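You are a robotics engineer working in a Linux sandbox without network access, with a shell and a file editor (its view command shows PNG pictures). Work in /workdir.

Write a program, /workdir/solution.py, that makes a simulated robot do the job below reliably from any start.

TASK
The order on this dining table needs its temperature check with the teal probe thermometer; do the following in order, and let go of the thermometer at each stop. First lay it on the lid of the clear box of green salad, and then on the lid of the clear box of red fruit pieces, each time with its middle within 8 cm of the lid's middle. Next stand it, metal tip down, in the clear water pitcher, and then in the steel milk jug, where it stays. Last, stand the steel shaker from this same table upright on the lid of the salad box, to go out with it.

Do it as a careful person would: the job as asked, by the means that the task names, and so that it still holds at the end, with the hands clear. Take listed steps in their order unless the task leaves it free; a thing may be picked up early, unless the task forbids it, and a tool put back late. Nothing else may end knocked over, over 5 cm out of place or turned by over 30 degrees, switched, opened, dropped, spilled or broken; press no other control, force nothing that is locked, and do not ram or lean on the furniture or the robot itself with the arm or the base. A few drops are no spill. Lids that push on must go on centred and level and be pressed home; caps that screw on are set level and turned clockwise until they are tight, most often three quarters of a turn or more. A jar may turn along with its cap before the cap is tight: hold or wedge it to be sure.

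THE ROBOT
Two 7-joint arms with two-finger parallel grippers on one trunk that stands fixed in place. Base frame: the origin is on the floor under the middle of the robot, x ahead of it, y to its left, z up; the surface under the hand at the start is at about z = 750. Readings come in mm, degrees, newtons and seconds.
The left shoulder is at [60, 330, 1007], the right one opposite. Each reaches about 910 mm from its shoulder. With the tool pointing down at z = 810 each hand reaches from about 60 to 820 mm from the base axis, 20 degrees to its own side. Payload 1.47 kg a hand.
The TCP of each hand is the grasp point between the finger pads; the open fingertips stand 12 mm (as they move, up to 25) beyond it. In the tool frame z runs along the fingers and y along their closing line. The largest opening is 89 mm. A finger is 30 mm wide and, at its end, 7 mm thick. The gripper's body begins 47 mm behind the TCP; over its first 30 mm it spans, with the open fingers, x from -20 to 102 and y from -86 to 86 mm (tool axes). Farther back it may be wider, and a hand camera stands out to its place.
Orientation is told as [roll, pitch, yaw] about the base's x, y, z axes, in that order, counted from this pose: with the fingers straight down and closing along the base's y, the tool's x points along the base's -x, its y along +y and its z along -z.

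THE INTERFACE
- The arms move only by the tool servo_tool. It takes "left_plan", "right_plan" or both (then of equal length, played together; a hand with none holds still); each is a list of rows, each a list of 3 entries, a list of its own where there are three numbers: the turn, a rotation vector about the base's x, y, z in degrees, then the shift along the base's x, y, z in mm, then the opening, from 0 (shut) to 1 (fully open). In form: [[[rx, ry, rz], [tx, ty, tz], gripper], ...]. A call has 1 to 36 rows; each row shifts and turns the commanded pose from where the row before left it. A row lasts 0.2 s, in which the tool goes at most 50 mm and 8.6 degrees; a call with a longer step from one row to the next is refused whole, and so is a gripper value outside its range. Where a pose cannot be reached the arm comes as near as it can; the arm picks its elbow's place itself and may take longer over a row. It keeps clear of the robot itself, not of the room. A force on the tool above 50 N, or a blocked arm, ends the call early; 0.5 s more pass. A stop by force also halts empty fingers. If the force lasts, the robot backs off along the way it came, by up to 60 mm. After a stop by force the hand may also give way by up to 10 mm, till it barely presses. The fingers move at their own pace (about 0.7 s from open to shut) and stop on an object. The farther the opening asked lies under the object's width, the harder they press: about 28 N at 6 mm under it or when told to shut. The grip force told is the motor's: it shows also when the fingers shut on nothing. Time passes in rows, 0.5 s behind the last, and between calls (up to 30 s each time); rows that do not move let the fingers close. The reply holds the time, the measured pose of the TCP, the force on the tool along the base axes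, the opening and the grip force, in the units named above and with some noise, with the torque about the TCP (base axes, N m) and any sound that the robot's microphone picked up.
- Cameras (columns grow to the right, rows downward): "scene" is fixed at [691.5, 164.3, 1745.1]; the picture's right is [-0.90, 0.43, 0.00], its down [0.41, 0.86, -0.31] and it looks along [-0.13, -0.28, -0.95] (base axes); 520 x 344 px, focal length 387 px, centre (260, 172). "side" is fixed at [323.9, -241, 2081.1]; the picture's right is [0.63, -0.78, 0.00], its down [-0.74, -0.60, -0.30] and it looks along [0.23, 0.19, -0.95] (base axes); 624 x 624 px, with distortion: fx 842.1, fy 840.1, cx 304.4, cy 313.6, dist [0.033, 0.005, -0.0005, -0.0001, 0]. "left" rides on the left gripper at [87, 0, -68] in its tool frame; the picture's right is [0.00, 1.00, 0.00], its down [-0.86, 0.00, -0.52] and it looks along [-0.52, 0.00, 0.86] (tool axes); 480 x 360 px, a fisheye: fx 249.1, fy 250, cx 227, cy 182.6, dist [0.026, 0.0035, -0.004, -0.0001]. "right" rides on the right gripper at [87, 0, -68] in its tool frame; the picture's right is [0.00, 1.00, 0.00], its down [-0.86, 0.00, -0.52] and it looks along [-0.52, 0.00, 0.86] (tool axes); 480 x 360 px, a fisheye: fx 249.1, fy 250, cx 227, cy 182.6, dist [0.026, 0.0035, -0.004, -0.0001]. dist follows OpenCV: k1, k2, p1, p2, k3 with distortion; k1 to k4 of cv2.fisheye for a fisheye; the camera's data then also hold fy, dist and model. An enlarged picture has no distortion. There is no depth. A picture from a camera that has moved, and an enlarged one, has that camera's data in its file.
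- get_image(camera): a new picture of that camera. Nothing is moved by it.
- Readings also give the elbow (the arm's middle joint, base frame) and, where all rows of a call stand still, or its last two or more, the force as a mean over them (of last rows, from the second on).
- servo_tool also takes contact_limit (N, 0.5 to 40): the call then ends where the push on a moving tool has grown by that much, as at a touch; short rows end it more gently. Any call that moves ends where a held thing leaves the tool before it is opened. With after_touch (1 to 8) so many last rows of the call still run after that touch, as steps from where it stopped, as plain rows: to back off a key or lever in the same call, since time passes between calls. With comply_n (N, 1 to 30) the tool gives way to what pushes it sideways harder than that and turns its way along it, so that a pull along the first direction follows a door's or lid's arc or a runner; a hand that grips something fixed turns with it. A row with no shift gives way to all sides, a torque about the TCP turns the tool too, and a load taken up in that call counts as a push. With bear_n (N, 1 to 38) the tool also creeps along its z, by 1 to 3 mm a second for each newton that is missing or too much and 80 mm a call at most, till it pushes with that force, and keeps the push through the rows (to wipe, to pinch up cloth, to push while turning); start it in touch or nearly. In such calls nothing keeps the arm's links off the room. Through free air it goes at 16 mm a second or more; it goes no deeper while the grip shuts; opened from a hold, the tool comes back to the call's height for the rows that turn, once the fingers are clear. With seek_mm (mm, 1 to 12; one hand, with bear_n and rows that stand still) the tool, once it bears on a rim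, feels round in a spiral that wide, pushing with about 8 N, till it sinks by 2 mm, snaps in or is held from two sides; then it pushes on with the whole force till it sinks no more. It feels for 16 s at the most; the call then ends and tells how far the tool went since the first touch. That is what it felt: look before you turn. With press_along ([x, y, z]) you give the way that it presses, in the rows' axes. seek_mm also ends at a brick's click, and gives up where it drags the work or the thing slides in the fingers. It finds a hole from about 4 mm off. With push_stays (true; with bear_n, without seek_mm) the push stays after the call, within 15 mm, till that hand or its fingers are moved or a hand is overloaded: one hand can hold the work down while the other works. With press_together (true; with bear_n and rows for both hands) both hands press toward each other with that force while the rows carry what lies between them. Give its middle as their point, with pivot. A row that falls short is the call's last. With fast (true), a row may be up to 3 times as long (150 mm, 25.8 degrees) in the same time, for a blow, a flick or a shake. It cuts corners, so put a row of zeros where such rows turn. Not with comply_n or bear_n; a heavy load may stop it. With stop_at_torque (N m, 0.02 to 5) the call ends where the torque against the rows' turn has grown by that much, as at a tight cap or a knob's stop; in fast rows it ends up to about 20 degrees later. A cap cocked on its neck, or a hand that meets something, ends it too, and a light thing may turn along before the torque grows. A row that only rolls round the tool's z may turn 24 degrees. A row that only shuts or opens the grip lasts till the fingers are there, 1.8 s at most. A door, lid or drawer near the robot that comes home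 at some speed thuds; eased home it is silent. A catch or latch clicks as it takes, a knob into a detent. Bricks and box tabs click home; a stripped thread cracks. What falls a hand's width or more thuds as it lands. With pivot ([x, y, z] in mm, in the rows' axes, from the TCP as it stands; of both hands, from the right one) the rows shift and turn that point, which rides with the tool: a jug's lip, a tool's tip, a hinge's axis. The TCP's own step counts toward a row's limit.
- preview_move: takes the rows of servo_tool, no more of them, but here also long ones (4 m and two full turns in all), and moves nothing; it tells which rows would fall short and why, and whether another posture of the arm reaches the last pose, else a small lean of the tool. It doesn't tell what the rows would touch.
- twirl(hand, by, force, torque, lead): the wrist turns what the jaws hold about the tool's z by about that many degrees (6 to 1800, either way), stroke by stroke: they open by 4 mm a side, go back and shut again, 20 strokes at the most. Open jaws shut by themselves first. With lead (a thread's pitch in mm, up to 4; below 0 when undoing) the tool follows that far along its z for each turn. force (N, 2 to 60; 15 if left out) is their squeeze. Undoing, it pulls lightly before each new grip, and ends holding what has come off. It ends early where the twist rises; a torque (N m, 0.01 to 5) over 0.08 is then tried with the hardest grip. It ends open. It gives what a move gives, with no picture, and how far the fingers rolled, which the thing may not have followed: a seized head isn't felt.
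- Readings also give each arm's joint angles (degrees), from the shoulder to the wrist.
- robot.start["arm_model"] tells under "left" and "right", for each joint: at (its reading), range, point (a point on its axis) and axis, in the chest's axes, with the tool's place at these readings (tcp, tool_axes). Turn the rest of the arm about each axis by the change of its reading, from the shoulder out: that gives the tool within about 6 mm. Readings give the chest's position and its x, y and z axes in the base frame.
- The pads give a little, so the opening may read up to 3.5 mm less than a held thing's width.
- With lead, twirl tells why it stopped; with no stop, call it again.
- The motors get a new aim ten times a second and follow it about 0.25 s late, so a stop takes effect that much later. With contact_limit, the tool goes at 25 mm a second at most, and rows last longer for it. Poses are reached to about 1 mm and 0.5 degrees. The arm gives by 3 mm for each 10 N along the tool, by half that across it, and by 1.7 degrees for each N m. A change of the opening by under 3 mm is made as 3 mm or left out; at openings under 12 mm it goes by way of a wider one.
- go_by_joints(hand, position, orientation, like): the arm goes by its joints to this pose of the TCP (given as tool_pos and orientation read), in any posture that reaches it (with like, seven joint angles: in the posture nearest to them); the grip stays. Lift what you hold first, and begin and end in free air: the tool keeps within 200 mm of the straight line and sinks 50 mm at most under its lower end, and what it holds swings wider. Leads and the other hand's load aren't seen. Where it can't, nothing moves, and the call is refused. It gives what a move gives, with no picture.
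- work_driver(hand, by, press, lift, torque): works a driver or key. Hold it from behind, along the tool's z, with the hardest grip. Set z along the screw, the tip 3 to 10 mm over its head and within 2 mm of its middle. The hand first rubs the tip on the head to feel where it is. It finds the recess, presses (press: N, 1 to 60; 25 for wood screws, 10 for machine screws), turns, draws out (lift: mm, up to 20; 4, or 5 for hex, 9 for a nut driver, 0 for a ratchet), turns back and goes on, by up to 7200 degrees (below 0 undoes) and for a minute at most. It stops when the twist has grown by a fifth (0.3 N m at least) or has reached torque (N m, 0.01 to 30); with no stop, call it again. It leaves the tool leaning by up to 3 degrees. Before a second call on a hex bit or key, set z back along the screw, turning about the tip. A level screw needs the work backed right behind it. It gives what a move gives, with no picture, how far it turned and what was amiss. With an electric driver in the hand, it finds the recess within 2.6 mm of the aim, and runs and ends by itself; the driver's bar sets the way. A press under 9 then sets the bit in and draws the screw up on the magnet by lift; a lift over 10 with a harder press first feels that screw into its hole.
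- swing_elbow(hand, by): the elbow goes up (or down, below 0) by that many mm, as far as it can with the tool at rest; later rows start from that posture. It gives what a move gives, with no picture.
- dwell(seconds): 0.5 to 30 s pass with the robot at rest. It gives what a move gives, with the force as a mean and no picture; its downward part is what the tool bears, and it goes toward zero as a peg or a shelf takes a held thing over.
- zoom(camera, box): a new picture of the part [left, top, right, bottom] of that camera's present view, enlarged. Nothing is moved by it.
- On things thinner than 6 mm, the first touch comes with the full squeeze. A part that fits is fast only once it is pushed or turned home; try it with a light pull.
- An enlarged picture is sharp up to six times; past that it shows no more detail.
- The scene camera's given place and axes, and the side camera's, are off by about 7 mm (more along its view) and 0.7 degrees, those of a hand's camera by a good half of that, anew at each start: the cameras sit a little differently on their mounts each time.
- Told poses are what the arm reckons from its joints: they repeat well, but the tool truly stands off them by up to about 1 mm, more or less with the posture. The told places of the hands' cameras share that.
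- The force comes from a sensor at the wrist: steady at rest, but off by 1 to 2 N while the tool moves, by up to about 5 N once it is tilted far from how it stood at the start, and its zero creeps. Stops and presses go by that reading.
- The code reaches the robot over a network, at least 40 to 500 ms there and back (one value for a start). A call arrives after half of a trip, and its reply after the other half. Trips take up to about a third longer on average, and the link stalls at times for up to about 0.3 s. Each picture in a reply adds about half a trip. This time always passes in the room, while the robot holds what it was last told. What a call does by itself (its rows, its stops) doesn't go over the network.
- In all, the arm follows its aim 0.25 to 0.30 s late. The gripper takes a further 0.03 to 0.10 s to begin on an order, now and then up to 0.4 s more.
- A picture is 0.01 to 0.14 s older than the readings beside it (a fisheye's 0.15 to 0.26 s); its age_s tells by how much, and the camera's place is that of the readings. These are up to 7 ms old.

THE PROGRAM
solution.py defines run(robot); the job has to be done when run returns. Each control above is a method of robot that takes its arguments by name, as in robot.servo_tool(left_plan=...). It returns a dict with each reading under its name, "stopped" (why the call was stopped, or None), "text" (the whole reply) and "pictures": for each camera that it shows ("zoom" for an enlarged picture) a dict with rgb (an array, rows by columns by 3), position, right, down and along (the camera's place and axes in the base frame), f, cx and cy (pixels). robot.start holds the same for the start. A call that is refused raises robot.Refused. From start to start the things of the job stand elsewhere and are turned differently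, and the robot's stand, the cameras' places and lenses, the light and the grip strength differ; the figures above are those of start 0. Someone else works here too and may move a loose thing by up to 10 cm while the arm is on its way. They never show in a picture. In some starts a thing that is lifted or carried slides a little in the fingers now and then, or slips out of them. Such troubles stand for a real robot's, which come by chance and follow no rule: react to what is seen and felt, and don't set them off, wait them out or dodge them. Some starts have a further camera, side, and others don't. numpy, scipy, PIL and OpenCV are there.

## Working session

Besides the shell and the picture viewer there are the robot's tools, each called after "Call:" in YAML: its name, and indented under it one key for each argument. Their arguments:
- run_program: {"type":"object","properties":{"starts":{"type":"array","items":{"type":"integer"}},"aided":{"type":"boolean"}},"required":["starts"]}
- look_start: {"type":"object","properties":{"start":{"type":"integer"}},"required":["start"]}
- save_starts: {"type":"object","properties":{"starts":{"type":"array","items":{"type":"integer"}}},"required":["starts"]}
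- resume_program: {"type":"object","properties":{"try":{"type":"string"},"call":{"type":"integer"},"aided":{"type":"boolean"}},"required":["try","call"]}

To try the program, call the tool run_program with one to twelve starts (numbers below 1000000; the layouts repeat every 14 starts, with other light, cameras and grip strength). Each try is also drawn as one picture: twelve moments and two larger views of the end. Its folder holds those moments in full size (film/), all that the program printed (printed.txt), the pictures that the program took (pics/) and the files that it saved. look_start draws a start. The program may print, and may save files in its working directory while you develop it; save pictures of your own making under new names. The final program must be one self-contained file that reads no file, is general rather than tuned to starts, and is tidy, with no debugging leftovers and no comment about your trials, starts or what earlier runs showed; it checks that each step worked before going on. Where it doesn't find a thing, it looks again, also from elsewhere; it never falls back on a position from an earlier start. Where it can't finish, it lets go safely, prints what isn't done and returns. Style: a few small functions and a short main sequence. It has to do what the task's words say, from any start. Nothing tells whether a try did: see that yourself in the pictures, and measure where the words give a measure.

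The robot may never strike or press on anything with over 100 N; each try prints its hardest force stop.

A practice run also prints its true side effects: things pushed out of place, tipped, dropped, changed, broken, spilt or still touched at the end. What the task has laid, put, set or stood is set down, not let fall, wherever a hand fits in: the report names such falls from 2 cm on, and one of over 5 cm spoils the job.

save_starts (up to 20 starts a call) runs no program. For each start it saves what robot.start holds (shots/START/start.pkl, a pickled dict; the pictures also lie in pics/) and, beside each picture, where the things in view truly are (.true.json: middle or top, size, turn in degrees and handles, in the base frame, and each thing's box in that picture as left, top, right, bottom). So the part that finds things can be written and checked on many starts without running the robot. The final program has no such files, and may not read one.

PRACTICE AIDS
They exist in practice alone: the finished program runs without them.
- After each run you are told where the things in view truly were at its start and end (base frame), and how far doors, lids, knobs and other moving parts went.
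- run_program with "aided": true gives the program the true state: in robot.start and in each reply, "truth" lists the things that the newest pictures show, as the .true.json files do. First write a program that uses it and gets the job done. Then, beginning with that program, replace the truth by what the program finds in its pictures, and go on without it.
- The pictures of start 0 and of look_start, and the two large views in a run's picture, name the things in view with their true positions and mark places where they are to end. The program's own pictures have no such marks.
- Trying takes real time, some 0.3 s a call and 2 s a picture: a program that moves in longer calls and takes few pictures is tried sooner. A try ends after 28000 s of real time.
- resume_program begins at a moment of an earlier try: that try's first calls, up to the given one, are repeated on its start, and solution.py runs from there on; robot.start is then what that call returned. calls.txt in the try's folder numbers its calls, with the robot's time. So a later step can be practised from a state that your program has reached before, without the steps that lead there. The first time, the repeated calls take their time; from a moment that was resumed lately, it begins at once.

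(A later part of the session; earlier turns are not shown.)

Call:
run_program:
  starts: [8,9,10,11]
  aided: true

```text
start 8: the program ran to its end; ended at 241 s after 149 calls; force stops 0; side effects: none; picture: runs/009_start8/film.png
truly, at the start (base frame, mm): probe thermometer middle [492.0, -8.0, 760.0], turned 5.0 degrees; salad box middle [587.0, 184.0, 780.0], turned 138.0 degrees; fruit box middle [402.0, 164.0, 780.0], turned 118.0 degrees; water pitcher top [490.0, -200.0, 754.0], turned -100.0 degrees; oregano shaker middle [390.0, 330.0, 815.0], turned 0.0 degrees; water pitcher middle [490.0, -229.0, 830.0], turned 0.0 degrees; milk jug middle [731.0, -11.0, 825.0], turned 120.0 degrees
truly, at the end (base frame, mm): probe thermometer middle [699.0, -22.0, 859.0], turned 148.0 degrees; salad box middle [587.0, 184.0, 780.0], turned 138.0 degrees; fruit box middle [402.0, 164.0, 780.0], turned 118.0 degrees; oregano shaker middle [587.0, 188.0, 875.0], turned -21.0 degrees; water pitcher middle [490.0, -229.0, 830.0], turned 0.0 degrees

start 9: the program ran to its end; ended at 254 s after 148 calls; force stops 0; side effects: none; picture: runs/009_start9/film.png
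truly, at the start (base frame, mm): probe thermometer middle [410.0, -54.0, 760.0], turned 15.0 degrees; salad box middle [631.0, 166.0, 780.0], turned 131.0 degrees; fruit box middle [365.0, 172.0, 780.0], turned 62.0 degrees; oregano shaker middle [440.0, 330.0, 815.0], turned 0.0 degrees; water pitcher middle [540.0, -229.0, 830.0], turned 0.0 degrees; milk jug middle [693.0, -65.0, 825.0], turned -11.0 degrees
truly, at the end (base frame, mm): probe thermometer middle [691.0, -31.0, 859.0], turned 152.0 degrees; salad box middle [631.0, 166.0, 780.0], turned 131.0 degrees; fruit box middle [365.0, 172.0, 780.0], turned 62.0 degrees; oregano shaker middle [632.0, 168.0, 875.0], turned -21.0 degrees; water pitcher middle [540.0, -229.0, 830.0], turned 0.0 degrees

start 10: the program ran to its end; ended at 301 s after 145 calls; force stops 0; side effects: none; picture: runs/009_start10/film.png
truly, at the start (base frame, mm): probe thermometer middle [404.0, -125.0, 760.0], turned 103.0 degrees; salad box middle [563.0, 66.0, 780.0], turned -89.0 degrees; fruit box middle [374.0, 91.0, 780.0], turned 66.0 degrees; oregano shaker middle [440.0, 230.0, 815.0], turned 0.0 degrees; water pitcher middle [540.0, -329.0, 830.0], turned 0.0 degrees
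truly, at the end (base frame, mm): probe thermometer middle [734.0, -144.0, 859.0], turned 179.0 degrees; salad box middle [565.0, 68.0, 780.0], turned -90.0 degrees; fruit box middle [374.0, 91.0, 780.0], turned 66.0 degrees; water pitcher top [540.0, -300.0, 754.0], turned -100.0 degrees; oregano shaker middle [563.0, 70.0, 875.0], turned -21.0 degrees; water pitcher middle [540.0, -329.0, 830.0], turned 0.0 degrees

start 11: the program ran to its end; ended at 594 s after 298 calls; force stops 0; side effects: none; picture: runs/009_start11/film.png
truly, at the start (base frame, mm): probe thermometer middle [481.0, -76.0, 760.0], turned -180.0 degrees; salad box middle [726.0, 67.0, 780.0], turned -10.0 degrees; fruit box middle [393.0, 81.0, 780.0], turned 125.0 degrees; water pitcher top [540.0, -300.0, 754.0], turned -100.0 degrees; oregano shaker middle [440.0, 230.0, 815.0], turned 0.0 degrees; water pitcher middle [540.0, -329.0, 830.0], turned 0.0 degrees
truly, at the end (base frame, mm): probe thermometer middle [582.0, -81.0, 760.0], turned -180.0 degrees; salad box middle [726.0, 67.0, 780.0], turned -10.0 degrees; fruit box middle [393.0, 81.0, 780.0], turned 125.0 degrees; water pitcher top [540.0, -300.0, 754.0], turned -100.0 degrees; oregano shaker middle [440.0, 230.0, 815.0], turned 0.0 degrees; water pitcher middle [540.0, -329.0, 830.0], turned 0.0 degrees
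Stopped: the thermometer doesn't stay at the milk jug. Not done: thermometer to milk jug, shaker to salad box
```

```bash
cd /workdir && ls runs | tail -8 && cat runs/009_start11/notes.txt | cut -c1-220 | head -150
```

```text
008_start4
008_start5
008_start6
008_start7
009_start10
009_start11
009_start8
009_start9
    find salad box [0, 2, 4, 1, 3, 5] [724.2, 69.5, 810.0, -9.8, 0.0] ev [0.7, 0.36, 0.4, 0.41, 0.25, 0.12] err [-1.8, 2.5, 0.0, 0.2, 0.0] (1.1s)
    find fruit box [0, 2, 4, 1, 3, 5] [392.7, 83.6, 810.0, 34.6, 0.0] ev [0.44, 0.16, 0.08, 0.64, 0.01, 0.33] err [-0.3, 2.6, 0.0, -0.4, 0.0] (0.5s)
    find shaker [0, 2, 4, 1, 3, 5] [440.3, 231.0, 859.0, 0.0, 0.0] ev [1.55, 0.35, 1.27, 0.87, 0.94, 0.0] err [0.3, 1.0, 0.0, 0.0, 0.0] (0.9s)
    find water pitcher [0, 2, 4, 1, 3, 5] [540.0, -298.6, 910.0, 270.0, 0.0] ev [0.53, 0.92, 0.42, 0.68, 0.69, 0.82] err [0.0, 1.4, 0.0, 0.0, 0.0] (1.8s)
    find milk jug [0, 2, 4, 1, 3, 5] [831.3, -90.5, 900.0, 304.0, 0.0] ev [0.0, 1.26, 0.6, 0.0, 0.99, 1.25] err [-0.1, 1.1, 0.0, 1.4, 0.0] (0.7s)
    find thermometer [0, 2, 4, 1, 3, 5] [420.5, -75.0, 762.0, -0.0, 90.2] ev [1.65, 0.05, 1.49, 1.63, 1.68, 1.23] err [2.0, 2.0, 2.0, -0.9, 0.2] (3.3s)
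thermometer -> salad box: ('left', [457.3, -75.0, 783.1, -0.0, 20.0], [-41.7, -0.0, 7.3, 0.0, 70.2]) t=42 (21.2s)
    find thermometer [7, 8, 9] [419.7, -75.1, 760.0, 0.8, 90.0] ev [1.71, 1.45, 0.65] err [1.2, 1.8, 0.0, -0.1, 0.0] (1.2s)
    still True [10] (0.0s)
  pick True width 32.0 (50.4s)
  carry [705.4, 76.4, 820.0, 340.0, 90.0] width 32.0 (15.9s)
    find salad box [11, 12, 13] None (0.3s)
    true slide [-0.1, 1.1, 0.3, -0.1, -0.6]
  lower True off [0.4, 0.2, 0.9, -0.4, -0.1] (18.8s)
    find thermometer [14, 15, 16] [706.4, 77.1, 820.0, 340.0, 90.0] ev [1.5, 1.1, 0.06] err [0.8, 1.9, 0.0, 0.8, 0.0] (1.2s)
  placed True (0.0s)
thermometer -> fruit box: ('left', [713.6, 74.5, 840.4, -20.0, 15.0], [-12.7, 0.0, 17.7, 0.0, 75.0]) t=81 (7.0s)
    find thermometer [17, 18, 19] [706.0, 76.9, 820.0, 339.9, 90.0] ev [1.45, 1.15, 0.16] err [0.4, 1.7, 0.0, 0.8, 0.0] (1.1s)
    still True [20] (0.0s)
  pick True width 32.0 (43.4s)
  carry [373.0, 80.1, 820.0, 10.0, 90.0] width 32.0 (16.2s)
    find fruit box [21, 22, 23] [394.4, 89.7, 810.0, 28.5, 0.0] ev [0.12, 0.52, 0.1] err [1.4, 8.7, 0.0, -6.5, 0.0] BAD (0.3s)
    true slide [-0.8, 0.2, 2.1, -0.2, 1.7]
  lower True off [0.1, -0.5, 3.9, -0.3, -0.2] (16.5s)
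    find thermometer [24, 25, 26] [372.8, 80.7, 820.0, 9.7, 90.0] ev [1.67, 1.04, 0.43] err [0.3, 1.9, 0.0, -0.6, 0.0] (1.2s)
  placed True (0.0s)
thermometer -> water pitcher: ('right', [325.3, 72.6, 840.1, 9.7, 50.0], [15.6, -0.0, 49.9, 0.0, 40.0]) t=135 (41.0s)
    find thermometer [27, 28, 29] [371.9, 79.2, 820.9, 9.4, 88.8] ev [1.07, 1.67, 1.12] err [-0.6, 0.3, 0.9, -0.9, -1.2] (1.1s)
    still True [30] (0.0s)
  pick True width 32.0 (48.0s)
  carry [506.4, -270.4, 917.3, 320.0, 25.6] width 32.0 (20.0s)
    find water pitcher [31, 32, 33] None (0.3s)
    true slide [0.2, -0.0, 1.3, -1.1, 0.8]
  lower True off [-0.2, -0.0, -0.7, 0.1, 0.3] (45.2s)
    find thermometer [34, 35, 36] [506.5, -271.0, 911.7, 319.9, 29.3] ev [0.21, 1.64, 1.56] err [-0.6, 0.7, 0.3, -1.2, -0.3] (1.2s)
  placed True (0.0s)
thermometer -> milk jug: ('right', [486.4, -254.1, 954.1, -40.1, 39.3], [-6.6, -0.0, 49.4, 0.0, -10.0]) t=187 (19.6s)
    find thermometer [37, 38, 39] [507.7, -271.9, 908.7, 320.5, 30.2] ev [0.14, 1.44, 1.64] err [0.6, -0.3, -2.6, -0.6, 0.7] (1.0s)
    still True [40] (0.0s)
    move right short by [-11.8, 9.7, 58.4, 0.1, 0.0] stopped in row 9 (right hand): the held thing left the tool; the commanded pose is now the measured one 0.0 t 202.8
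  pick True width 0.0 (46.6s)
  carry None width 0.0 (1.3s)
    find thermometer [41, 42, 43] [411.7, -98.6, 760.0, 46.6, 90.0] ev [1.47, 0.85, 1.49] err [-95.4, 173.1, -151.4, 85.5, 60.5] BAD (1.3s)
thermometer -> milk jug: None t=212 (1.4s)
thermometer -> table: ('right', [417.5, -92.4, 779.5, 46.6, 10.0], [-11.8, -0.0, 17.8, 0.0, 80.0]) t=224 (25.9s)
    find thermometer [44, 45, 46] [410.3, -98.7, 762.1, 46.5, 90.6] ev [1.44, 1.46, 0.32] err [-96.7, 173.0, -149.3, 85.4, 61.1] BAD (1.2s)
    still True [47] (0.1s)
  pick True width 32.0 (51.4s)
  carry [519.6, -79.1, 760.0, 0.0, 90.0] width 32.0 (9.2s)
    true slide [5.7, 192.8, -107.0, -39.0, -60.6]
  lower True off [-0.2, 0.3, 2.5, -0.4, 0.2] (14.9s)
    find thermometer [48, 49, 50] [518.7, -79.2, 760.0, -0.9, 90.0] ev [1.3, 1.53, 0.35] err [0.1, -0.1, 0.0, -0.1, 0.0] (1.3s)
  placed False (0.0s)
thermometer -> milk jug: None t=258 (1.6s)
thermometer -> table: ('right', [526.3, -79.3, 780.4, -0.9, 15.0], [-12.7, 0.0, 17.7, 0.0, 75.0]) t=258 (14.2s)
    find thermometer [51, 52, 53] [518.5, -79.0, 760.0, -0.8, 90.0] ev [1.3, 1.56, 0.67] err [0.0, 0.1, 0.0, 0.0, 0.0] (1.1s)
    still True [54] (0.1s)
  pick True width 32.0 (38.8s)
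  carry [519.6, -79.1, 760.0, 0.0, 90.0] width 32.0 (5.8s)
    true slide [-11.7, -0.1, 42.5, -0.8, -0.0]
  lower True off [-0.3, 0.3, -0.4, 0.4, 0.0] (17.0s)
    find thermometer [55, 56, 57] [520.3, -79.0, 760.0, 0.1, 90.0] ev [1.35, 1.53, 0.65] err [-0.2, -0.1, 0.0, -0.7, 0.0] (1.3s)
  placed False (0.0s)
thermometer -> milk jug: None t=292 (1.4s)
thermometer -> table: ('right', [508.0, -79.1, 780.4, 0.1, 15.0], [6.6, -0.0, 22.9, 0.0, 75.0]) t=292 (12.5s)
    find thermometer [58, 59, 60] [520.2, -79.2, 760.0, 0.3, 90.0] ev [1.34, 1.5, 0.78] err [-0.3, -0.3, 0.0, -0.5, 0.0] (1.2s)
    still True [61] (0.0s)
  pick True width 32.0 (38.5s)
  carry [519.6, -79.1, 760.0, 0.0, 90.0] width 32.0 (4.7s)
    true slide [-10.4, 0.2, 43.1, 0.5, -0.0]
  lower True off [0.3, -0.5, 0.0, -0.1, 0.0] (15.0s)
    find thermometer [62, 63, 64] [519.5, -79.8, 760.0, -0.6, 90.0] ev [1.34, 1.48, 0.71] err [-0.0, 0.2, 0.0, -0.6, 0.0] (1.3s)
  placed False (0.0s)
thermometer -> milk jug: None t=328 (1.4s)
thermometer -> table: ('right', [542.2, -80.1, 780.4, -0.6, 15.0], [-27.2, 0.0, 13.8, 0.0, 75.0]) t=341 (28.7s)
    find thermometer [65, 66, 67] [519.8, -79.7, 760.0, -0.4, 90.0] ev [1.35, 1.59, 0.34] err [0.3, 0.3, 0.0, -0.4, 0.0] (1.2s)
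    still False [68] (0.0s)
  pick False width 54.1 (49.7s)
    find thermometer [69, 70, 71] [435.6, -94.3, 760.0, -0.2, 90.0] ev [1.3, 1.59, 0.02] err [1.1, 0.7, 0.0, -0.2, 0.0] (1.3s)
thermometer -> milk jug: None t=363 (1.6s)
thermometer -> table: ('right', [443.3, -94.3, 780.4, -0.2, 15.0], [-12.7, -0.0, 17.7, 0.0, 75.0]) t=377 (27.0s)
    find thermometer [72, 73, 74] [435.7, -94.5, 761.1, -0.4, 90.4] ev [1.42, 1.54, 0.77] err [1.2, 0.5, 1.1, -0.4, 0.4] (1.3s)
    still True [75] (0.1s)
  pick True width 32.0 (50.2s)
  carry [519.6, -79.1, 760.0, 0.0, 90.0] width 32.0 (9.5s)
    true slide [-93.8, 16.3, 20.5, -0.4, -0.6]
  lower True off [1.4, 0.3, 2.2, -0.1, 0.2] (19.2s)
    find thermometer [76, 77, 78] [520.1, -78.6, 760.0, -0.6, 90.0] ev [1.38, 1.57, 0.6] err [-0.4, 0.4, 0.0, -0.6, 0.0] (1.3s)
  placed False (0.0s)
thermometer -> milk jug: None t=410 (1.4s)
thermometer -> table: ('right', [529.4, -78.7, 778.5, -0.6, 5.0], [-10.9, 0.0, 17.6, 0.0, 85.0]) t=410 (16.0s)
    find thermometer [79, 80, 81] [519.3, -78.5, 760.0, -0.7, 90.0] ev [1.26, 1.55, 0.24] err [-1.2, 0.5, 0.0, -0.7, 0.0] (1.2s)
    still True [82] (0.0s)
  pick True width 32.0 (49.1s)
  carry [519.6, -79.1, 760.0, 0.0, 90.0] width 32.0 (8.4s)
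    true slide [-3.2, 0.0, 44.7, 0.2, 0.1]
  lower True off [0.7, 0.9, -0.5, -0.2, -0.1] (19.2s)
    find thermometer [83, 84, 85] [520.4, -78.7, 760.0, -0.2, 90.0] ev [1.29, 1.57, 0.24] err [-0.1, 0.3, 0.0, -0.2, 0.0] (1.2s)
  placed False (0.0s)
thermometer -> milk jug: None t=445 (1.3s)
thermometer -> table: ('right', [526.1, -78.7, 781.4, -0.2, 25.0], [-14.2, 0.0, 17.0, 0.0, 65.0]) t=458 (37.0s)
    find thermometer [86, 87, 88] [521.2, -78.7, 760.0, 0.0, 90.0] ev [1.36, 1.56, 0.86] err [0.7, 0.3, 0.0, 0.0, 0.0] (1.1s)
    still True [89] (0.0s)
    move right short by [0.4, 0.2, 0.1, 0.1, -0.0] stopped in row 3 (right hand): the held thing left the tool; the commanded pose is now the measured one 0.0 t 477.4
  pick True width 0.0 (60.9s)
  carry None width 0.0 (1.3s)
    find thermometer [90, 91, 92] [522.8, -81.9, 760.0, 10.1, 90.0] ev [1.25, 1.77, 1.25] err [0.3, 0.2, 0.0, -0.2, 0.0] (1.4s)
thermometer -> milk jug: None t=486 (1.2s)
thermometer -> table: ('right', [530.4, -80.6, 780.4, 10.1, 15.0], [-12.7, 0.0, 17.7, 0.0, 75.0]) t=499 (33.9s)
    find thermometer [93, 94, 95] [522.7, -82.4, 760.0, 10.0, 90.0] ev [1.26, 1.6, 0.55] err [0.2, -0.2, 0.0, -0.3, 0.0] (1.1s)
    still True [96] (0.0s)
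  pick True width 32.0 (58.6s)
  carry [519.6, -79.1, 760.0, 0.0, 90.0] width 32.0 (8.3s)
    true slide [-9.6, 2.9, 43.0, 9.9, -0.2]
  lower True off [-0.7, 1.3, 0.4, -0.1, 0.1] (19.3s)
    find thermometer [97, 98, 99] [519.6, -78.3, 760.0, -0.5, 90.0] ev [1.33, 1.54, 0.67] err [0.1, 0.7, 0.0, -0.5, 0.0] (1.3s)
  placed False (0.0s)
thermometer -> milk jug: None t=531 (1.5s)
thermometer -> table: ('left', [527.3, -78.4, 780.4, -0.5, 15.0], [-12.7, 0.0, 17.7, 0.0, 75.0]) t=550 (52.9s)
    find thermometer [100, 101, 102] [520.4, -76.9, 760.0, -0.1, 90.0] ev [1.62, 1.48, 0.66] err [0.9, 2.1, 0.0, -0.1, 0.0] (1.2s)
    still True [103] (0.0s)
  pick True width 32.0 (61.2s)
  carry [519.6, -79.1, 760.0, 0.0, 90.0] width 32.0 (7.2s)
    true slide [-11.7, -0.3, 43.6, 0.0, 0.1]
  lower True off [1.2, -0.3, -0.8, -0.1, -0.2] (20.8s)
    find thermometer [104, 105, 106] [520.4, -78.7, 759.4, 0.0, 90.3] ev [1.69, 1.49, 0.64] err [0.9, 2.3, -0.6, 0.0, 0.3] (1.3s)
  placed False (0.0s)
```

```bash
cd /workdir && cat main.py
```

```text
"""Temperature check of a table order: lay and stand the thermometer at four stops, then set the shaker on the salad.

A pose is (x, y, z, azimuth, tilt) in mm and degrees: its z axis leans by tilt from straight down toward the azimuth,
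and its y axis stays level. The z axis runs along a hand's fingers, from the thermometer's grip to its tip, and down
through all other things. Their origins are the middle of the grip, of the shaker's cap, of a lid and of a rim.
"""
import cv2
import numpy as np
from scipy.spatial.transform import Rotation

PROBE, SHAKER, SALAD, FRUIT = "thermometer", "shaker", "salad box", "fruit box"
PITCHER, JUG, ASIDE = "water pitcher", "milk jug", "table"
STEPS = [(PROBE, SALAD), (PROBE, FRUIT), (PROBE, PITCHER), (PROBE, JUG), (SHAKER, SALAD)]

TABLE, LID = 750.0, 810.0
VESSEL = {PITCHER: (52.0, 60.0, 160.0), JUG: (51.0, 49.0, 150.0)}  # radius of foot, radius of rim, height
TIP = 180.0  # from the middle of the thermometer's grip to its tip
REST = {PROBE: 10.0, SHAKER: 109.0}  # height of the origin over what the thing rests on
OPEN = {PROBE: 54.0, SHAKER: 88.9}
HELD = {PROBE: (17.0, 37.0), SHAKER: (55.0, 69.0)}
LOAD = {PROBE: np.array([(0, 0, z, 17) for z in (-40, -15, 15, 40)] + [(0, 0, z, 4) for z in range(70, 181, 22)], float),
        SHAKER: np.array([(0, 0, 0, 33), (0, 0, 45, 33), (0, 0, 80, 40)], float)}  # as balls: x, y, z, radius

SIDE = {"left": 1, "right": -1}
REACH = 636.0  # from shoulder to wrist
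STATION = (350, 450, 1120, -50, 62)  # hand poses are the left hand's; the right one mirrors them
LOOKOUTS = [[(400, 200, 1160, 0, 25), (650, 170, 1130, 0, 33), STATION],
            [(480, 320, 1150, -25, 35), (720, 260, 1110, -15, 40), (350, 150, 1170, 0, 15), STATION]]


class Trouble(Exception):
    """The job can't go on."""


# ---------------------------------------------------------------- poses

def unit(v):
    return v / (np.linalg.norm(v, axis=-1, keepdims=True) + 1e-9)


def grid(*ranges):
    return np.stack(np.meshgrid(*ranges, indexing="ij"), -1).reshape(-1, len(ranges)).astype(float)


def heading(degrees):
    return np.stack([np.cos(np.radians(degrees)), np.sin(np.radians(degrees))], -1)


def wrap(degrees, middle=0.0):
    return (degrees - middle + 180) % 360 - 180 + middle


def apart(a, b):
    return np.linalg.norm(a[..., :2] - b[..., :2], axis=-1)


def axes(pose):
    (c, s), (ct, st) = (np.moveaxis(heading(pose[..., k]), -1, 0) for k in (3, 4))
    return np.stack([np.stack(v, -1) for v in ((ct * c, ct * s, st), (s, -c, 0 * c), (st * c, st * s, -ct))], -1)


def place_points(pose, local):
    return pose[..., None, :3] + local @ np.swapaxes(axes(pose), -1, -2)


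def compose(pose, offset):
    offset = np.asarray(offset, float)
    return np.concatenate([pose[..., :3] + (axes(pose) @ offset[..., :3, None])[..., 0], pose[..., 3:] + offset[..., 3:]], -1)


def along(pose, distance):
    return compose(pose, [0, 0, distance, 0, 0])


def raised(pose, height):
    return pose + [0, 0, height, 0, 0]


def relative(pose, other):
    return np.array([*(other - pose)[:3] @ axes(pose), *(other - pose)[3:]])


def holding(thing, hold):
    """The pose of a hand that has the thing at the offset hold."""
    return compose(thing - [0, 0, 0, *hold[3:]], [*-hold[:3], 0, 0])


def flipped(pose):
    """The same pose, rolled half a turn about its z axis."""
    return pose * [1, 1, 1, 1, -1] + [0, 0, 0, 180, 0]


def line(way, step):
    """Poses along the way, at most step mm and step / 4 degrees apart."""
    poses = [way[0]]
    for a, b in zip(way, way[1:]):
        length = max(np.linalg.norm((b - a)[:3]), 4 * np.linalg.norm((b - a)[3:]))
        poses += list(np.linspace(a, b, int(length / step) + 2)[1:])
    return np.array(poses)


def stands(pose):
    return np.abs(pose[..., 4]) < 55


# ---------------------------------------------------------------- seeing

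def edge(a, b, count, face=(0, 0, 1), other=(0, 0, -1), rounding=0.0):
    """Rows of an outline: a point, its direction, the normals of the two faces that meet there, and their rounding."""
    a, b = np.array(a, float), np.array(b, float)
    return [[*(a + (b - a) * (i + 0.5) / count), *unit(b - a), *face, *other, rounding] for i in range(count)]


def polyline(corners, count):
    return [row for a, b in zip(corners, corners[1:]) for row in edge(a, b, count)]


def ring(radius, depth, end=0):
    """A circle that shows all round, or with end = -1 or 1 the upper or lower edge of a solid cylinder."""
    return [[radius * c, radius * s, depth, -s, c, 0, *((c, s, 0, 0, 0, end) if end else (0, 0, 1, 0, 0, -1)), 0]
            for c, s in heading(np.arange(0, 360, 15))]


def rod(a, b, radius, count):
    across = np.array([0, 1.0, 0])
    up = np.cross(unit(np.subtract(b, a)), across)
    return [row for i, j in grid([-1, 1], [-1, 1]) for row in edge(a, b, count, i * across, j * up, radius)]


def block(half, rounding, counts):
    half, e = np.subtract(half, rounding), np.eye(3)
    faces = [(k, i * e[k - 1], j * e[k - 2]) for k in range(3) for i, j in grid([-1, 1], [-1, 1])]
    return [row for k, a, b in faces for row in edge((a + b - e[k]) * half, (a + b + e[k]) * half, counts[k], a, b, rounding)]


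def disc(radius, depth):
    return np.array(ring(radius, depth))[::2, :3]


FINGER = np.array([(15, 52.8, -22), (15, 51.8, 0), (15, 51.8, 11.8), (15, 44.6, 11.8), (-14, 44.5, 11.6), (-14, 44.5, -25)])
FINGERS = polyline(FINGER, 6) + polyline(FINGER * [1, -1, 1], 6)
STEM = rod((0, 0, 58), (0, 0, 176), 2, 8)
HANDLE = rod((62, 0, 19), (95, 0, 23), 8, 5) + rod((103.5, 0, 50), (103.5, 0, 100), 7.5, 4)
SQUARE = polyline([(53, 53, 7), (-53, 53, 7), (-53, -53, 7), (53, -53, 7), (53, 53, 7)], 8)
CONTENTS = grid([-27, 0, 27], [-27, 0, 27], [30])
OUTLINE = {SALAD: SQUARE, FRUIT: SQUARE, SHAKER: ring(30.6, -14, -1) + ring(29.5, 6, 1),
           PITCHER: ring(59, 11) + ring(58, 24) + ring(51, 101), JUG: ring(45.5, 3),
           PROBE: block((8.6, 15, 54.3), 5.5, (2, 4, 6)) + rod((0, 0, 58), (0, 0, 176), 2, 3)}
# The points that show a thing's colour, then a colour and the points that should not show that one.
COLOURED = {SALAD: (CONTENTS, SALAD, disc(85, 30)), FRUIT: (CONTENTS, SALAD, CONTENTS),
            SHAKER: (disc(23, -10), SHAKER, disc(42, -10)),
            PROBE: (grid([0], [-9, 9], np.linspace(-48, 48, 6)), PROBE, grid([0], [-26, 26], [-40, 0, 40]))}
SURE = {SALAD: 0.55, FRUIT: 0.55, SHAKER: 0.9, PITCHER: 1.7, JUG: 1.7, PROBE: 0.9}  # least evidence for a find


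def blur(image, sigma):
    return cv2.GaussianBlur(image, (0, 0), sigma)


def ramp(value, low, high):
    return np.clip((value - low) / (high - low), 0, 1).astype(np.float32)


class View:
    """A picture with its camera, the directions of its edges and maps of the things' colours."""

    def __init__(self, picture, shift=np.zeros(3)):
        self.picture, self.frame = picture, np.array([picture[k] for k in ("right", "down", "along")], float)
        self.eye = picture["position"] + shift @ self.frame
        rgb = blur(picture["rgb"].astype(np.float32), 0.7)
        gx, gy = (cv2.Sobel(np.log(rgb + 25), -1, *order) for order in ((1, 0), (0, 1)))
        xx, yy, xy = (blur((a * b).sum(2), 0.7) for a, b in ((gx, gx), (gy, gy), (gx, gy)))
        self.edges = np.dstack([yy - xx, -2 * xy]) / (blur(xx + yy, 2) + 3 * np.median(xx + yy) + 1e-6)[..., None]
        grey = rgb.mean(2)
        low, high = np.percentile(grey[grey < 245], [65, 95])
        r, g, b = np.moveaxis(rgb / np.median(rgb[(grey >= low) & (grey <= high)], 0), -1, 0)
        self.colours = {PROBE: ramp((np.minimum(g, 1.15 * b) - r) / (g + 0.05), 0.12, 0.3),
                        SALAD: ramp((np.minimum(g, 3 * g - 2 * r) - b) / (g + 0.05), 0.15, 0.35),
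                        FRUIT: ramp((r - np.maximum(g, b)) / (r + 0.05), 0.15, 0.35), SHAKER: ramp(g, 0.7, 0.5)}

    def project(self, points):
        x, y, z = np.moveaxis(((points - self.eye) @ self.frame.T).astype(np.float32), -1, 0)
        p, r = self.picture, np.hypot(x, y) + 1e-6
        fisheye = p.get("model") == "fisheye"
        angle = np.arctan2(r, z) if fisheye else r / np.maximum(z, 1)
        terms = list(p.get("dist", []))[:4 if fisheye else 2]
        scale = angle * np.polyval(np.float32(terms[::-1] + [1]), angle * angle) / r
        return np.stack([p["cx"] + p["f"] * scale * x, p["cy"] + p.get("fy", p["f"]) * scale * y], -1).astype(np.float32)

    def edge_match(self, outline, poses):
        """How well the picture's edges follow the outline, for each of the poses."""
        points, runs, face, other, rounding = np.split(np.array(outline), [3, 6, 9, 12], 1)
        rays = np.einsum("nji,nj->ni", axes(poses), self.eye - poses[:, :3])[:, None] - points
        shown = np.einsum("nki,ki->nk", rays, face) * np.einsum("nki,ki->nk", rays, other) < 0
        if rounding.any():
            out = unit(np.cross(runs, rays))
            points = points + rounding * out * np.sign((out * (face + other)).sum(-1, keepdims=True))
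        pixels = self.project(place_points(poses, points))
        a, b = np.moveaxis(unit(self.project(place_points(poses, points + runs)) - pixels), -1, 0)
        edges = cv2.remap(self.edges, pixels, None, cv2.INTER_LINEAR)
        return ((edges[..., 0] * (a * a - b * b) + edges[..., 1] * 2 * a * b) * shown).sum(1) / np.maximum(shown.sum(1), 1)

    def colour_match(self, name, poses):
        inside, unlike, outside = COLOURED[name]
        share, wrong = (cv2.remap(self.colours[c], self.project(place_points(poses, points)), None, cv2.INTER_LINEAR).mean(1)
                        for c, points in ((name, inside), (unlike, outside)))
        return np.maximum(share - 0.8 * wrong, 0)

    def match(self, name, poses):
        edges = self.edge_match(OUTLINE[name], poses)
        return self.colour_match(name, poses) * (edges + 0.25) if name in COLOURED else edges


def total(views, measure, what, poses):
    """A measure of the poses, summed over the views."""
    poses = np.atleast_2d(poses)
    return np.concatenate([sum(measure(v, what, poses[i:i + 2000]) for v in views) for i in range(0, len(poses), 2000)])


def climb(score, spread, rounds=14, count=200):
    """The offset with the best score, found by drawing ever closer samples."""
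    random = np.random.default_rng(0)
    mean, steps = np.zeros(len(spread)), np.diag(spread)
    for _ in range(rounds):
        tries = mean + random.standard_normal((count, len(steps))) @ steps
        best = tries[np.argsort(-score(tries))[:count // 10]]
        mean, steps = best.mean(0), (best - mean) / np.sqrt(len(best))
    return mean


def camera_shift(view, score, step):
    """How far a camera sits off its told place. score rates shifts of what it sees."""
    rate = lambda shifts: score(np.pad(-shifts @ view.frame, ((0, 0), (0, 2))))
    shifts = step * grid(range(-13, 14), range(-13, 14), range(-18, 19, 2))
    start = shifts[np.argmax(rate(shifts))]
    return start + climb(lambda d: rate(start + d), [step, step, 2 * step])


def hand_camera_shift(pictures):
    """From the open fingers, which stay dark in the brightest of several pictures. The hand stands at pose zero."""
    ahead, right = unit(np.array([-0.5175, 0, -0.8557])), np.array([0, -1.0, 0])
    view = View(dict(pictures[0], rgb=np.max([p["rgb"] for p in pictures], 0), position=np.array([86.5, 0, 68]),
                     right=right, down=np.cross(ahead, right), along=ahead))
    return camera_shift(view, lambda moves: view.edge_match(FINGERS, moves), 1.0)


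def scene_camera_shift(picture, world):
    view = View(picture)
    return camera_shift(view, lambda moves: sum(view.match(name, at + moves) for name, at in world.items()), 3.5)


def guesses(name, world, span):
    """The poses in which a thing might rest: anywhere on the table, or within span of where it was."""
    step = 5 if name in (PITCHER, JUG, SHAKER) else 10
    xs, ys = range(230, 1020, step), range(-470, 471, step)
    if name == PROBE:
        poses = np.vstack([grid(xs, ys, [TABLE + 10, TABLE + 40, LID + 10], range(0, 180, 20), [90])] +
                          [spots(PROBE, v, world[v], 3)[:36] for v in VESSEL if v in world])
    elif name == SHAKER:
        poses = grid(xs, ys, [TABLE + REST[name], LID + REST[name]], [0], [0])
    else:
        poses = grid(xs, ys, *(([TABLE + VESSEL[name][2]], [0]) if name in VESSEL else ([LID], [0, 30, 60])), [0])
        for other in set(world) - {name, PROBE, SHAKER}:
            poses = poses[apart(poses, world[other]) > 90]
    return poses[apart(poses, world[name]) < span] if span else poses


def refine(views, name, pose, spread):
    return compose(pose, climb(lambda d: total(views, View.match, name, compose(pose, d)), spread))


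def fit(views, name, guess):
    """The pose near the guess that suits the views best."""
    if name in VESSEL:
        turned = refine(views, name, guess, [3, 3, 0, 0, 0]) + grid([0], [0], [0], range(0, 360, 2), [0])
        return turned[np.argmax(total(views, View.edge_match, HANDLE, turned))]
    if name != PROBE:
        return refine(views, name, guess, [6, 6, 0, 0 if name == SHAKER else 15, 0])
    if stands(guess):
        return refine(views, name, refine(views, name, guess, [4, 6, 4, 8, 2]), [2, 2, 2, 2, 2])
    flat = refine(views, name, guess, [0, 5, 6, 10, 0])
    ends = np.array([flat, flat + [0, 0, 0, 180, 0]])
    flat = refine(views, name, ends[np.argmax(total(views, View.edge_match, STEM, ends))], [0, 2, 2, 2, 0])
    leaning = refine(views, name, flat, [8, 2, 4, 2, 10])
    level, tilted = total(views, View.match, name, [flat, leaning])
    supported = min(abs(flat[2] - REST[name] - z) for z in (TABLE, LID)) < 1
    return flat if supported and tilted < 1.3 * level else leaning


def find(views, name, world, span=None):
    """The pose of a thing, or None if the views don't show it for sure."""
    poses, fits = guesses(name, world, span), []
    if name in COLOURED:
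        colour = total(views, View.colour_match, name, poses)
        poses = poses[colour >= np.sort(colour)[-2000:][0]]
    scores = total(views, View.match, name, poses)
    for _ in range(3):
        guess = poses[np.argmax(scores)]
        scores[np.linalg.norm(poses[:, :3] - guess[:3], axis=1) < 25] = -1
        fits.append(fit(views, name, guess))
    scores = total(views, View.match, name, fits)
    return fits[np.argmax(scores)] if scores.max() > SURE[name] else None


# ---------------------------------------------------------------- planning

def fingertip(width):
    """How far the fingers reach past the grasp point at this opening."""
    return 25 - 13 * ((width - 15) / 74) ** 2


def hand_balls(width):
    t, y = fingertip(width), width / 2
    pair = [(x, y + 5, t - 6, 7) for x in (-9, 9)] + [(x, y + 7, t - z, 8) for x in (-8, 8) for z in (18, 32)]
    pair += [(0, y + 10, t - 46, 16), (0, 41 + 0.37 * width, t - 74, 13), (0, 27, -72, 28), (0, 22, -110, 35), (0, 15, -148, 40)]
    single = [(0, 0, -190, 45), (0, 0, -235, 48), (-45, 0, -103, 25), (95, 0, -84, 20), (62, 0, -108, 12)]
< truncated lines 317-432 >
...0, 0], z.shape)], -1)
    return np.where((name == PROBE) & stands(pose)[..., None], out, [0, 0, 45.0, 0, 0])


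def approach(hand, grip):
    ready = along(grip, -90)
    return [overhead(hand, ready, 1000), ready, grip]


def free_spot(world, name):
    """The most open place on the table between the other things."""
    others = np.array([at for n, at in world.items() if n != name])
    places = np.random.default_rng(0).dirichlet(np.full(len(others), 0.6), 500) @ others * [1, 1, 0, 0, 0] + [0, 0, TABLE, 0, 0]
    return places[np.argmax(gap(places[:, None, :3], 0, posts(world, [name])))]


def placings(world, hand, name, target, hold):
    """The spots at the target, with their scores for a hand that has the thing at the offset hold."""
    goals = spots(name, target, free_spot(world, name) if target == ASIDE else world[target])
    ends, cones = holding(goals, hold), posts(world, [name] if target in VESSEL else [name, target])
    room = np.min([hand_gap(hand, p, OPEN[name], cones) for p in (ends, along(ends, -60))], 0)
    score = merit(hand, ends, np.minimum(room, load_gap(name, goals, posts(world, [name, target])) + 10))
    score[stretch(hand, ends + clear_shift(name, goals)) > REACH] = -np.inf
    ahead = np.where(goals[:, 4:] < 0, flipped(goals), goals)
    if target in VESSEL:  # lean it so that the grip stands over the middle of the table
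        inward = np.mean(list(world.values()), 0)[:2] - world[target][:2]
        score += 15 * (goals[:, 4] > 0) - 0.04 * heading(ahead[:, 3]) @ inward
    elif name == PROBE and target != SALAD:  # lay it so that it can next be taken by its end and stood up
        near, again = "left" if world[PITCHER][1] > 0 else "right", compose(ahead, [21, 0, -47, 0, -45])
        score += 0.7 * np.maximum(merit(near, again, hand_gap(near, again, OPEN[name], cones)), -50)
    return goals, score


def plans(world, name, target):
    """The grasps from which the thing can be put at the target, best first: hand, hand's pose, hold."""
    at, found = world[name], []
    cones = posts(world, [name] + [n for n in (SALAD, FRUIT) if apart(world[n], at) < 70 and at[2] > LID])
    for hand in SIDE:
        for thing, grip, bonus in grasps(name, at):
            hold, grip = relative(grip, thing), unwound(hand, grip)
            way = line(approach(hand, grip) + [grip + clear_shift(name, thing)], 30)
            score = bonus + merit(hand, grip, hand_gap(hand, way, OPEN[name], cones).min())
            if np.isfinite(score) and stretch(hand, way).max() < REACH:
                found.append((score + placings(world, hand, name, target, hold)[1].max(), hand, grip, hold))
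    return [plan[1:] for plan in sorted(found, key=lambda plan: -plan[0]) if np.isfinite(plan[0])]


def carry_way(world, hand, name, hold, start, hover):
    """The lowest way from start to hover that keeps hand and load clear of everything, or None."""
    cones = np.vstack([posts(world, [name]), [600, 0, 2000, 2000, TABLE + 1]])
    for up, down in sorted(np.ndindex(9, 9), key=sum):
        way = [start, overhead(hand, start, start[2] + 25 * up), overhead(hand, hover, hover[2] + 25 * down), hover]
        path = line(way, 12)
        room = np.minimum(hand_gap(hand, path, 60, cones), load_gap(name, compose(path, hold), cones))
        need = np.min([room[k] - 3 + 0.2 * apart(path, path[k]) for k in (0, -1)], 0)
        if stretch(hand, path).max() < REACH + 2 and np.all(room > np.minimum(need, 25)):
            return way[1:]
    return None


def is_placed(world, name, target):
    at, place = world[name], world[target]
    if target in VESSEL:
        return stands(at) and apart(along(at, TIP), place) < 65 and along(at, TIP)[2] < TABLE + 25
    level = abs(at[2] - LID - REST[name]) < 8 and abs(at[4] - (90 if name == PROBE else 0)) < 10
    return level and (apart(along(at, 62.5), place) < 65 if name == PROBE else apart(at, place) < 25)


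# ---------------------------------------------------------------- moving

class Rig:
    """The robot's arms and cameras, in terms of poses and views."""

    def __init__(self, robot):
        self.robot, self.state = robot, robot.start
        self.opening = {hand: 1.0 for hand in SIDE}
        self.shifts = {}

    def picture(self, camera):
        return self.robot.get_image(camera=camera)["pictures"][camera]

    def look(self):
        return [View(self.picture(camera), shift) for camera, shift in self.shifts.items()]

    def rotation(self, hand):
        return Rotation.from_euler("xyz", self.state[hand + "_orientation"], degrees=True).as_matrix() * [-1, 1, -1]

    def pose(self, hand):
        r = self.rotation(hand)
        yaw = np.degrees(np.arctan2(r[0, 1], -r[1, 1]))
        tilt = np.degrees(np.arctan2(r[:2, 2] @ heading(yaw), -r[2, 2]))
        return unwound(hand, np.array([*self.state[hand + "_tool_pos"], yaw, tilt]))

    def is_at(self, hand, pose, slack=4):
        return np.abs(unwound(hand, pose) - self.pose(hand)).max() < slack

    def holds(self, hand, name):
        return HELD[name][0] < self.state[hand + "_width"] < HELD[name][1]

    def rows(self, hand, way, step):
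        path = line([self.pose(hand)] + [unwound(hand, pose) for pose in way], step)
        frames = np.array([self.rotation(hand), *axes(path[1:])])
        turns = Rotation.from_matrix(frames[1:] @ np.swapaxes(frames[:-1], 1, 2)).as_rotvec(degrees=True)
        return [[turn.tolist(), shift.tolist(), self.opening[hand]] for turn, shift in zip(turns, np.diff(path[:, :3], axis=0))]

    def reaches(self, hand, *way):
        rows = next(r for r in (self.rows(hand, way, step) for step in (30, 45, 70, 110, 200)) if len(r) <= 36)
        return "fall short" not in self.robot.preview_move(**{hand + "_plan": rows})["text"]

    def move(self, hand, *way, step=25, touch=None):
        """Go along the way, with touch only till the push grows by that many newtons. Tells whether the hand arrived."""
        rows = self.rows(hand, way, min(step, 10) if touch else step)
        for i in range(0, len(rows), 36):
            self.state = self.robot.servo_tool(**{hand + "_plan": rows[i:i + 36]}, **({"contact_limit": touch} if touch else {}))
            if self.state["stopped"]:
                return False
        return self.is_at(hand, way[-1])

    def attempt(self, control, **arguments):
        try:
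            self.state = control(**arguments)
        except self.robot.Refused:
            return False
        return True

    def fly(self, hand, pose):
        """Bring an empty hand to the pose, high over everything and in the arm's plain posture."""
        now, high = self.pose(hand), unwound(hand, overhead(hand, pose, 1100))
        if self.is_at(hand, pose):
            return True
        if now[2] < 1070:
            self.move(hand, overhead(hand, now, 1000), overhead(hand, now, 1100))
        side = float(bearing(hand, high))
        angles = Rotation.from_matrix(axes(high) * [-1, 1, -1]).as_euler("xyz", degrees=True)
        self.attempt(self.robot.go_by_joints, hand=hand, position=high[:3].tolist(), orientation=angles.tolist(),
                     like=[-SIDE[hand] * side, 0, 0, 100, 0, 60, side - float(high[3])])
        return self.is_at(hand, pose) or self.reaches(hand, high, pose) and self.move(hand, high, pose)

    def park(self, hand):
        self.fly(hand, mirrored(hand, STATION))

    def raise_elbow(self, hand):
        return self.attempt(self.robot.swing_elbow, hand=hand, by=250)

    def jaws(self, hand, width):
        self.opening[hand] = min(width / 88.9, 1.0)
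        self.state = self.robot.servo_tool(**{hand + "_plan": [[[0, 0, 0], [0, 0, 0], self.opening[hand]]]})

    def back_off(self, hand):
        self.move(hand, along(self.pose(hand), -90), touch=8)

    def let_go(self, hand, name):
        self.jaws(hand, OPEN[name])
        self.back_off(hand)


# ---------------------------------------------------------------- the job

def survey(rig, world, wanted):
    """Look over the table and note where the things are; look again from elsewhere if a wanted one doesn't show."""
    for lookouts in LOOKOUTS:
        pictures = {hand: [] for hand in SIDE}
        for pose in lookouts:
            for hand in SIDE:
                rig.fly(hand, mirrored(hand, pose))
            for hand in SIDE:
                pictures[hand].append(rig.picture(hand))
        rig.shifts = rig.shifts or {hand: hand_camera_shift(pictures[hand]) for hand in SIDE}
        views = [View(picture, rig.shifts[hand]) for hand in SIDE for picture in pictures[hand]]
        for name in OUTLINE:
            at = find(views, name, world)
            if at is not None:
                world[name], wanted = at, wanted - {name}
        if not wanted:
            rig.shifts["scene"] = scene_camera_shift(rig.picture("scene"), world)
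            return
    raise Trouble("I can't find the " + " and the ".join(sorted(wanted)))


def seek(rig, world, name):
    """Find a thing anew: from where the hands are, or else by a survey."""
    at = find(rig.look(), name, world, 250)
    if at is None:
        survey(rig, world, {name})
    else:
        world[name] = at


def go_to_grasp(rig, world, name, target, spent):
    """Bring a hand over the thing for the best grasp that is within reach and unlike the spent ones."""
    for hand, grip, hold in plans(world, name, target):
        if len(spent) > 30 or any(hand == h and np.abs(grip - g).max() < 9 for h, g in spent):
            continue
        rig.park("left" if hand == "right" else "right")
        above, ready, _ = approach(hand, grip)
        lifted = grip + clear_shift(name, world[name])
        if (rig.is_at(hand, ready, 25) or rig.fly(hand, above)) and rig.reaches(hand, ready, grip, lifted):
            return hand, grip, hold
        spent.append((hand, grip))
    return None


def pick_up(rig, world, hand, name, grip, hold):
    """Take the thing, looking on the way whether it is still there. Tells whether the hand has it."""
    rig.jaws(hand, OPEN[name])
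    if not rig.move(hand, along(grip, -90), touch=6):
        rig.back_off(hand)
        return False
    planned, seen = compose(grip, hold), find(rig.look(), name, world, 150)
    if seen is None or np.linalg.norm((seen - planned)[:3]) > 12:
        return False
    world[name], seen = seen, flipped(seen) if planned[4] < 0 else seen.copy()
    seen[3] = planned[3] if name == SHAKER else wrap(seen[3], planned[3])
    if np.abs(seen - planned)[3:].max() > 10:
        return False
    grip = holding(seen, hold)
    if rig.move(hand, along(grip, -60), grip, touch=5) and is_still_at(View(rig.picture(hand), rig.shifts[hand]), name, seen):
        rig.jaws(hand, 0)
        if rig.holds(hand, name):
            rig.move(hand, grip + clear_shift(name, seen), step=15)
            return True
    rig.let_go(hand, name)
    return False


def is_still_at(view, name, at):
    offset = climb(lambda d: view.edge_match(OUTLINE[name], compose(at, d)), [2, 2, 2, 0, 0])
    now = compose(at, offset)[None]
    return np.linalg.norm(offset) < 8 and view.edge_match(OUTLINE[name], now)[0] > 0.6 and view.colour_match(name, now)[0] > 0.15


def carry(rig, world, hand, name, hold, goals):
    """Carry the thing to just over the first of the goals that the arm can reach, and return that goal."""
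    for goal in goals:
        end = unwound(hand, holding(goal, hold))
        way = carry_way(world, hand, name, hold, rig.pose(hand), end + clear_shift(name, goal))
        if way and (rig.reaches(hand, *way, end) or rig.raise_elbow(hand) and rig.reaches(hand, *way, end)):
            return goal if rig.holds(hand, name) and rig.move(hand, *way) else None
    return None


def lower(rig, hand, name, hold, goal):
    """Lower the thing till it touches. Tells whether that was at the goal; if not, it is lifted again."""
    end = holding(goal, hold)
    hover = end + clear_shift(name, goal)
    if rig.move(hand, hover, end + 9 * unit(hover - end), touch=4):
        rig.move(hand, end, raised(end, -12), step=1.5, touch=3)
    landed = bool(rig.state["stopped"]) and rig.pose(hand)[2] < end[2] + 15
    if not landed:
        rig.move(hand, hover, touch=15)
    return landed


def has_moved(views, world, target):
    """Whether the target shows clearly in another place, which is then noted."""
    at = find(views, target, world, 130)
    if at is None or apart(at, world[target]) < 12:
        return False
    new, old = total(views, View.match, target, [at, fit(views, target, world[target])])
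    if new > 2 * old:
        world[target] = at
    return new > 2 * old


def put_down(rig, world, hand, name, target, hold):
    """Set the held thing down at the target, or failing that where it was. Tells whether it was left at the target."""
    missed = []
    for back in (False, False, False, False, True, True):
        goals, scores = placings(world, hand, name, target, hold)
        goals = [goals[k] for k in np.argsort(-scores) if np.isfinite(scores[k])]
        goals = [g for g in goals if all(abs(wrap(g[3] - m[3])) > 25 for m in missed)][:12:2]
        goal = carry(rig, world, hand, name, hold, [rig.taken_from] if back else goals)
        if goal is not None and (back or target == ASIDE or not has_moved(rig.look(), world, target)):
            if lower(rig, hand, name, hold, goal) and rig.holds(hand, name):
                world[name] = flipped(goal) if goal[4] < 0 else goal
                rig.let_go(hand, name)
                return not back
            missed.append(goal)
        rig.state = rig.robot.dwell(seconds=1.5)
        if not rig.holds(hand, name):
            rig.let_go(hand, name)
            return False
    rig.move(hand, raised(rig.pose(hand), -400), touch=4)
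    rig.let_go(hand, name)
    return False


def transfer(rig, world, name, target):
    """Put a thing at the target. If no grasp leads there, it is first laid aside in a better way."""
    spent = []
    for _ in range(10):
        for stop in (target, ASIDE):
            plan = go_to_grasp(rig, world, name, stop, spent)
            if plan:
                break
        else:
            raise Trouble(f"I can't get hold of the {name} where it is")
        hand, grip, hold = plan
        rig.taken_from = compose(grip, hold)
        put = pick_up(rig, world, hand, name, grip, hold) and put_down(rig, world, hand, name, stop, hold)
        seek(rig, world, name)
        if put and is_placed(world, name, target):
            return
        spent.append((hand, grip))
    raise Trouble(f"the {name} doesn't stay at the {target}")


def run(robot):
    rig, world, left = Rig(robot), {}, list(STEPS)
    try:
        survey(rig, world, set(OUTLINE))
        while left:
            transfer(rig, world, *left[0])
            left.pop(0)
    except (Trouble, robot.Refused) as trouble:
        print(f"Stopped: {trouble}. Not done: " + ", ".join(f"{name} to {target}" for name, target in left))
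    for hand in SIDE:
        rig.park(hand)
```

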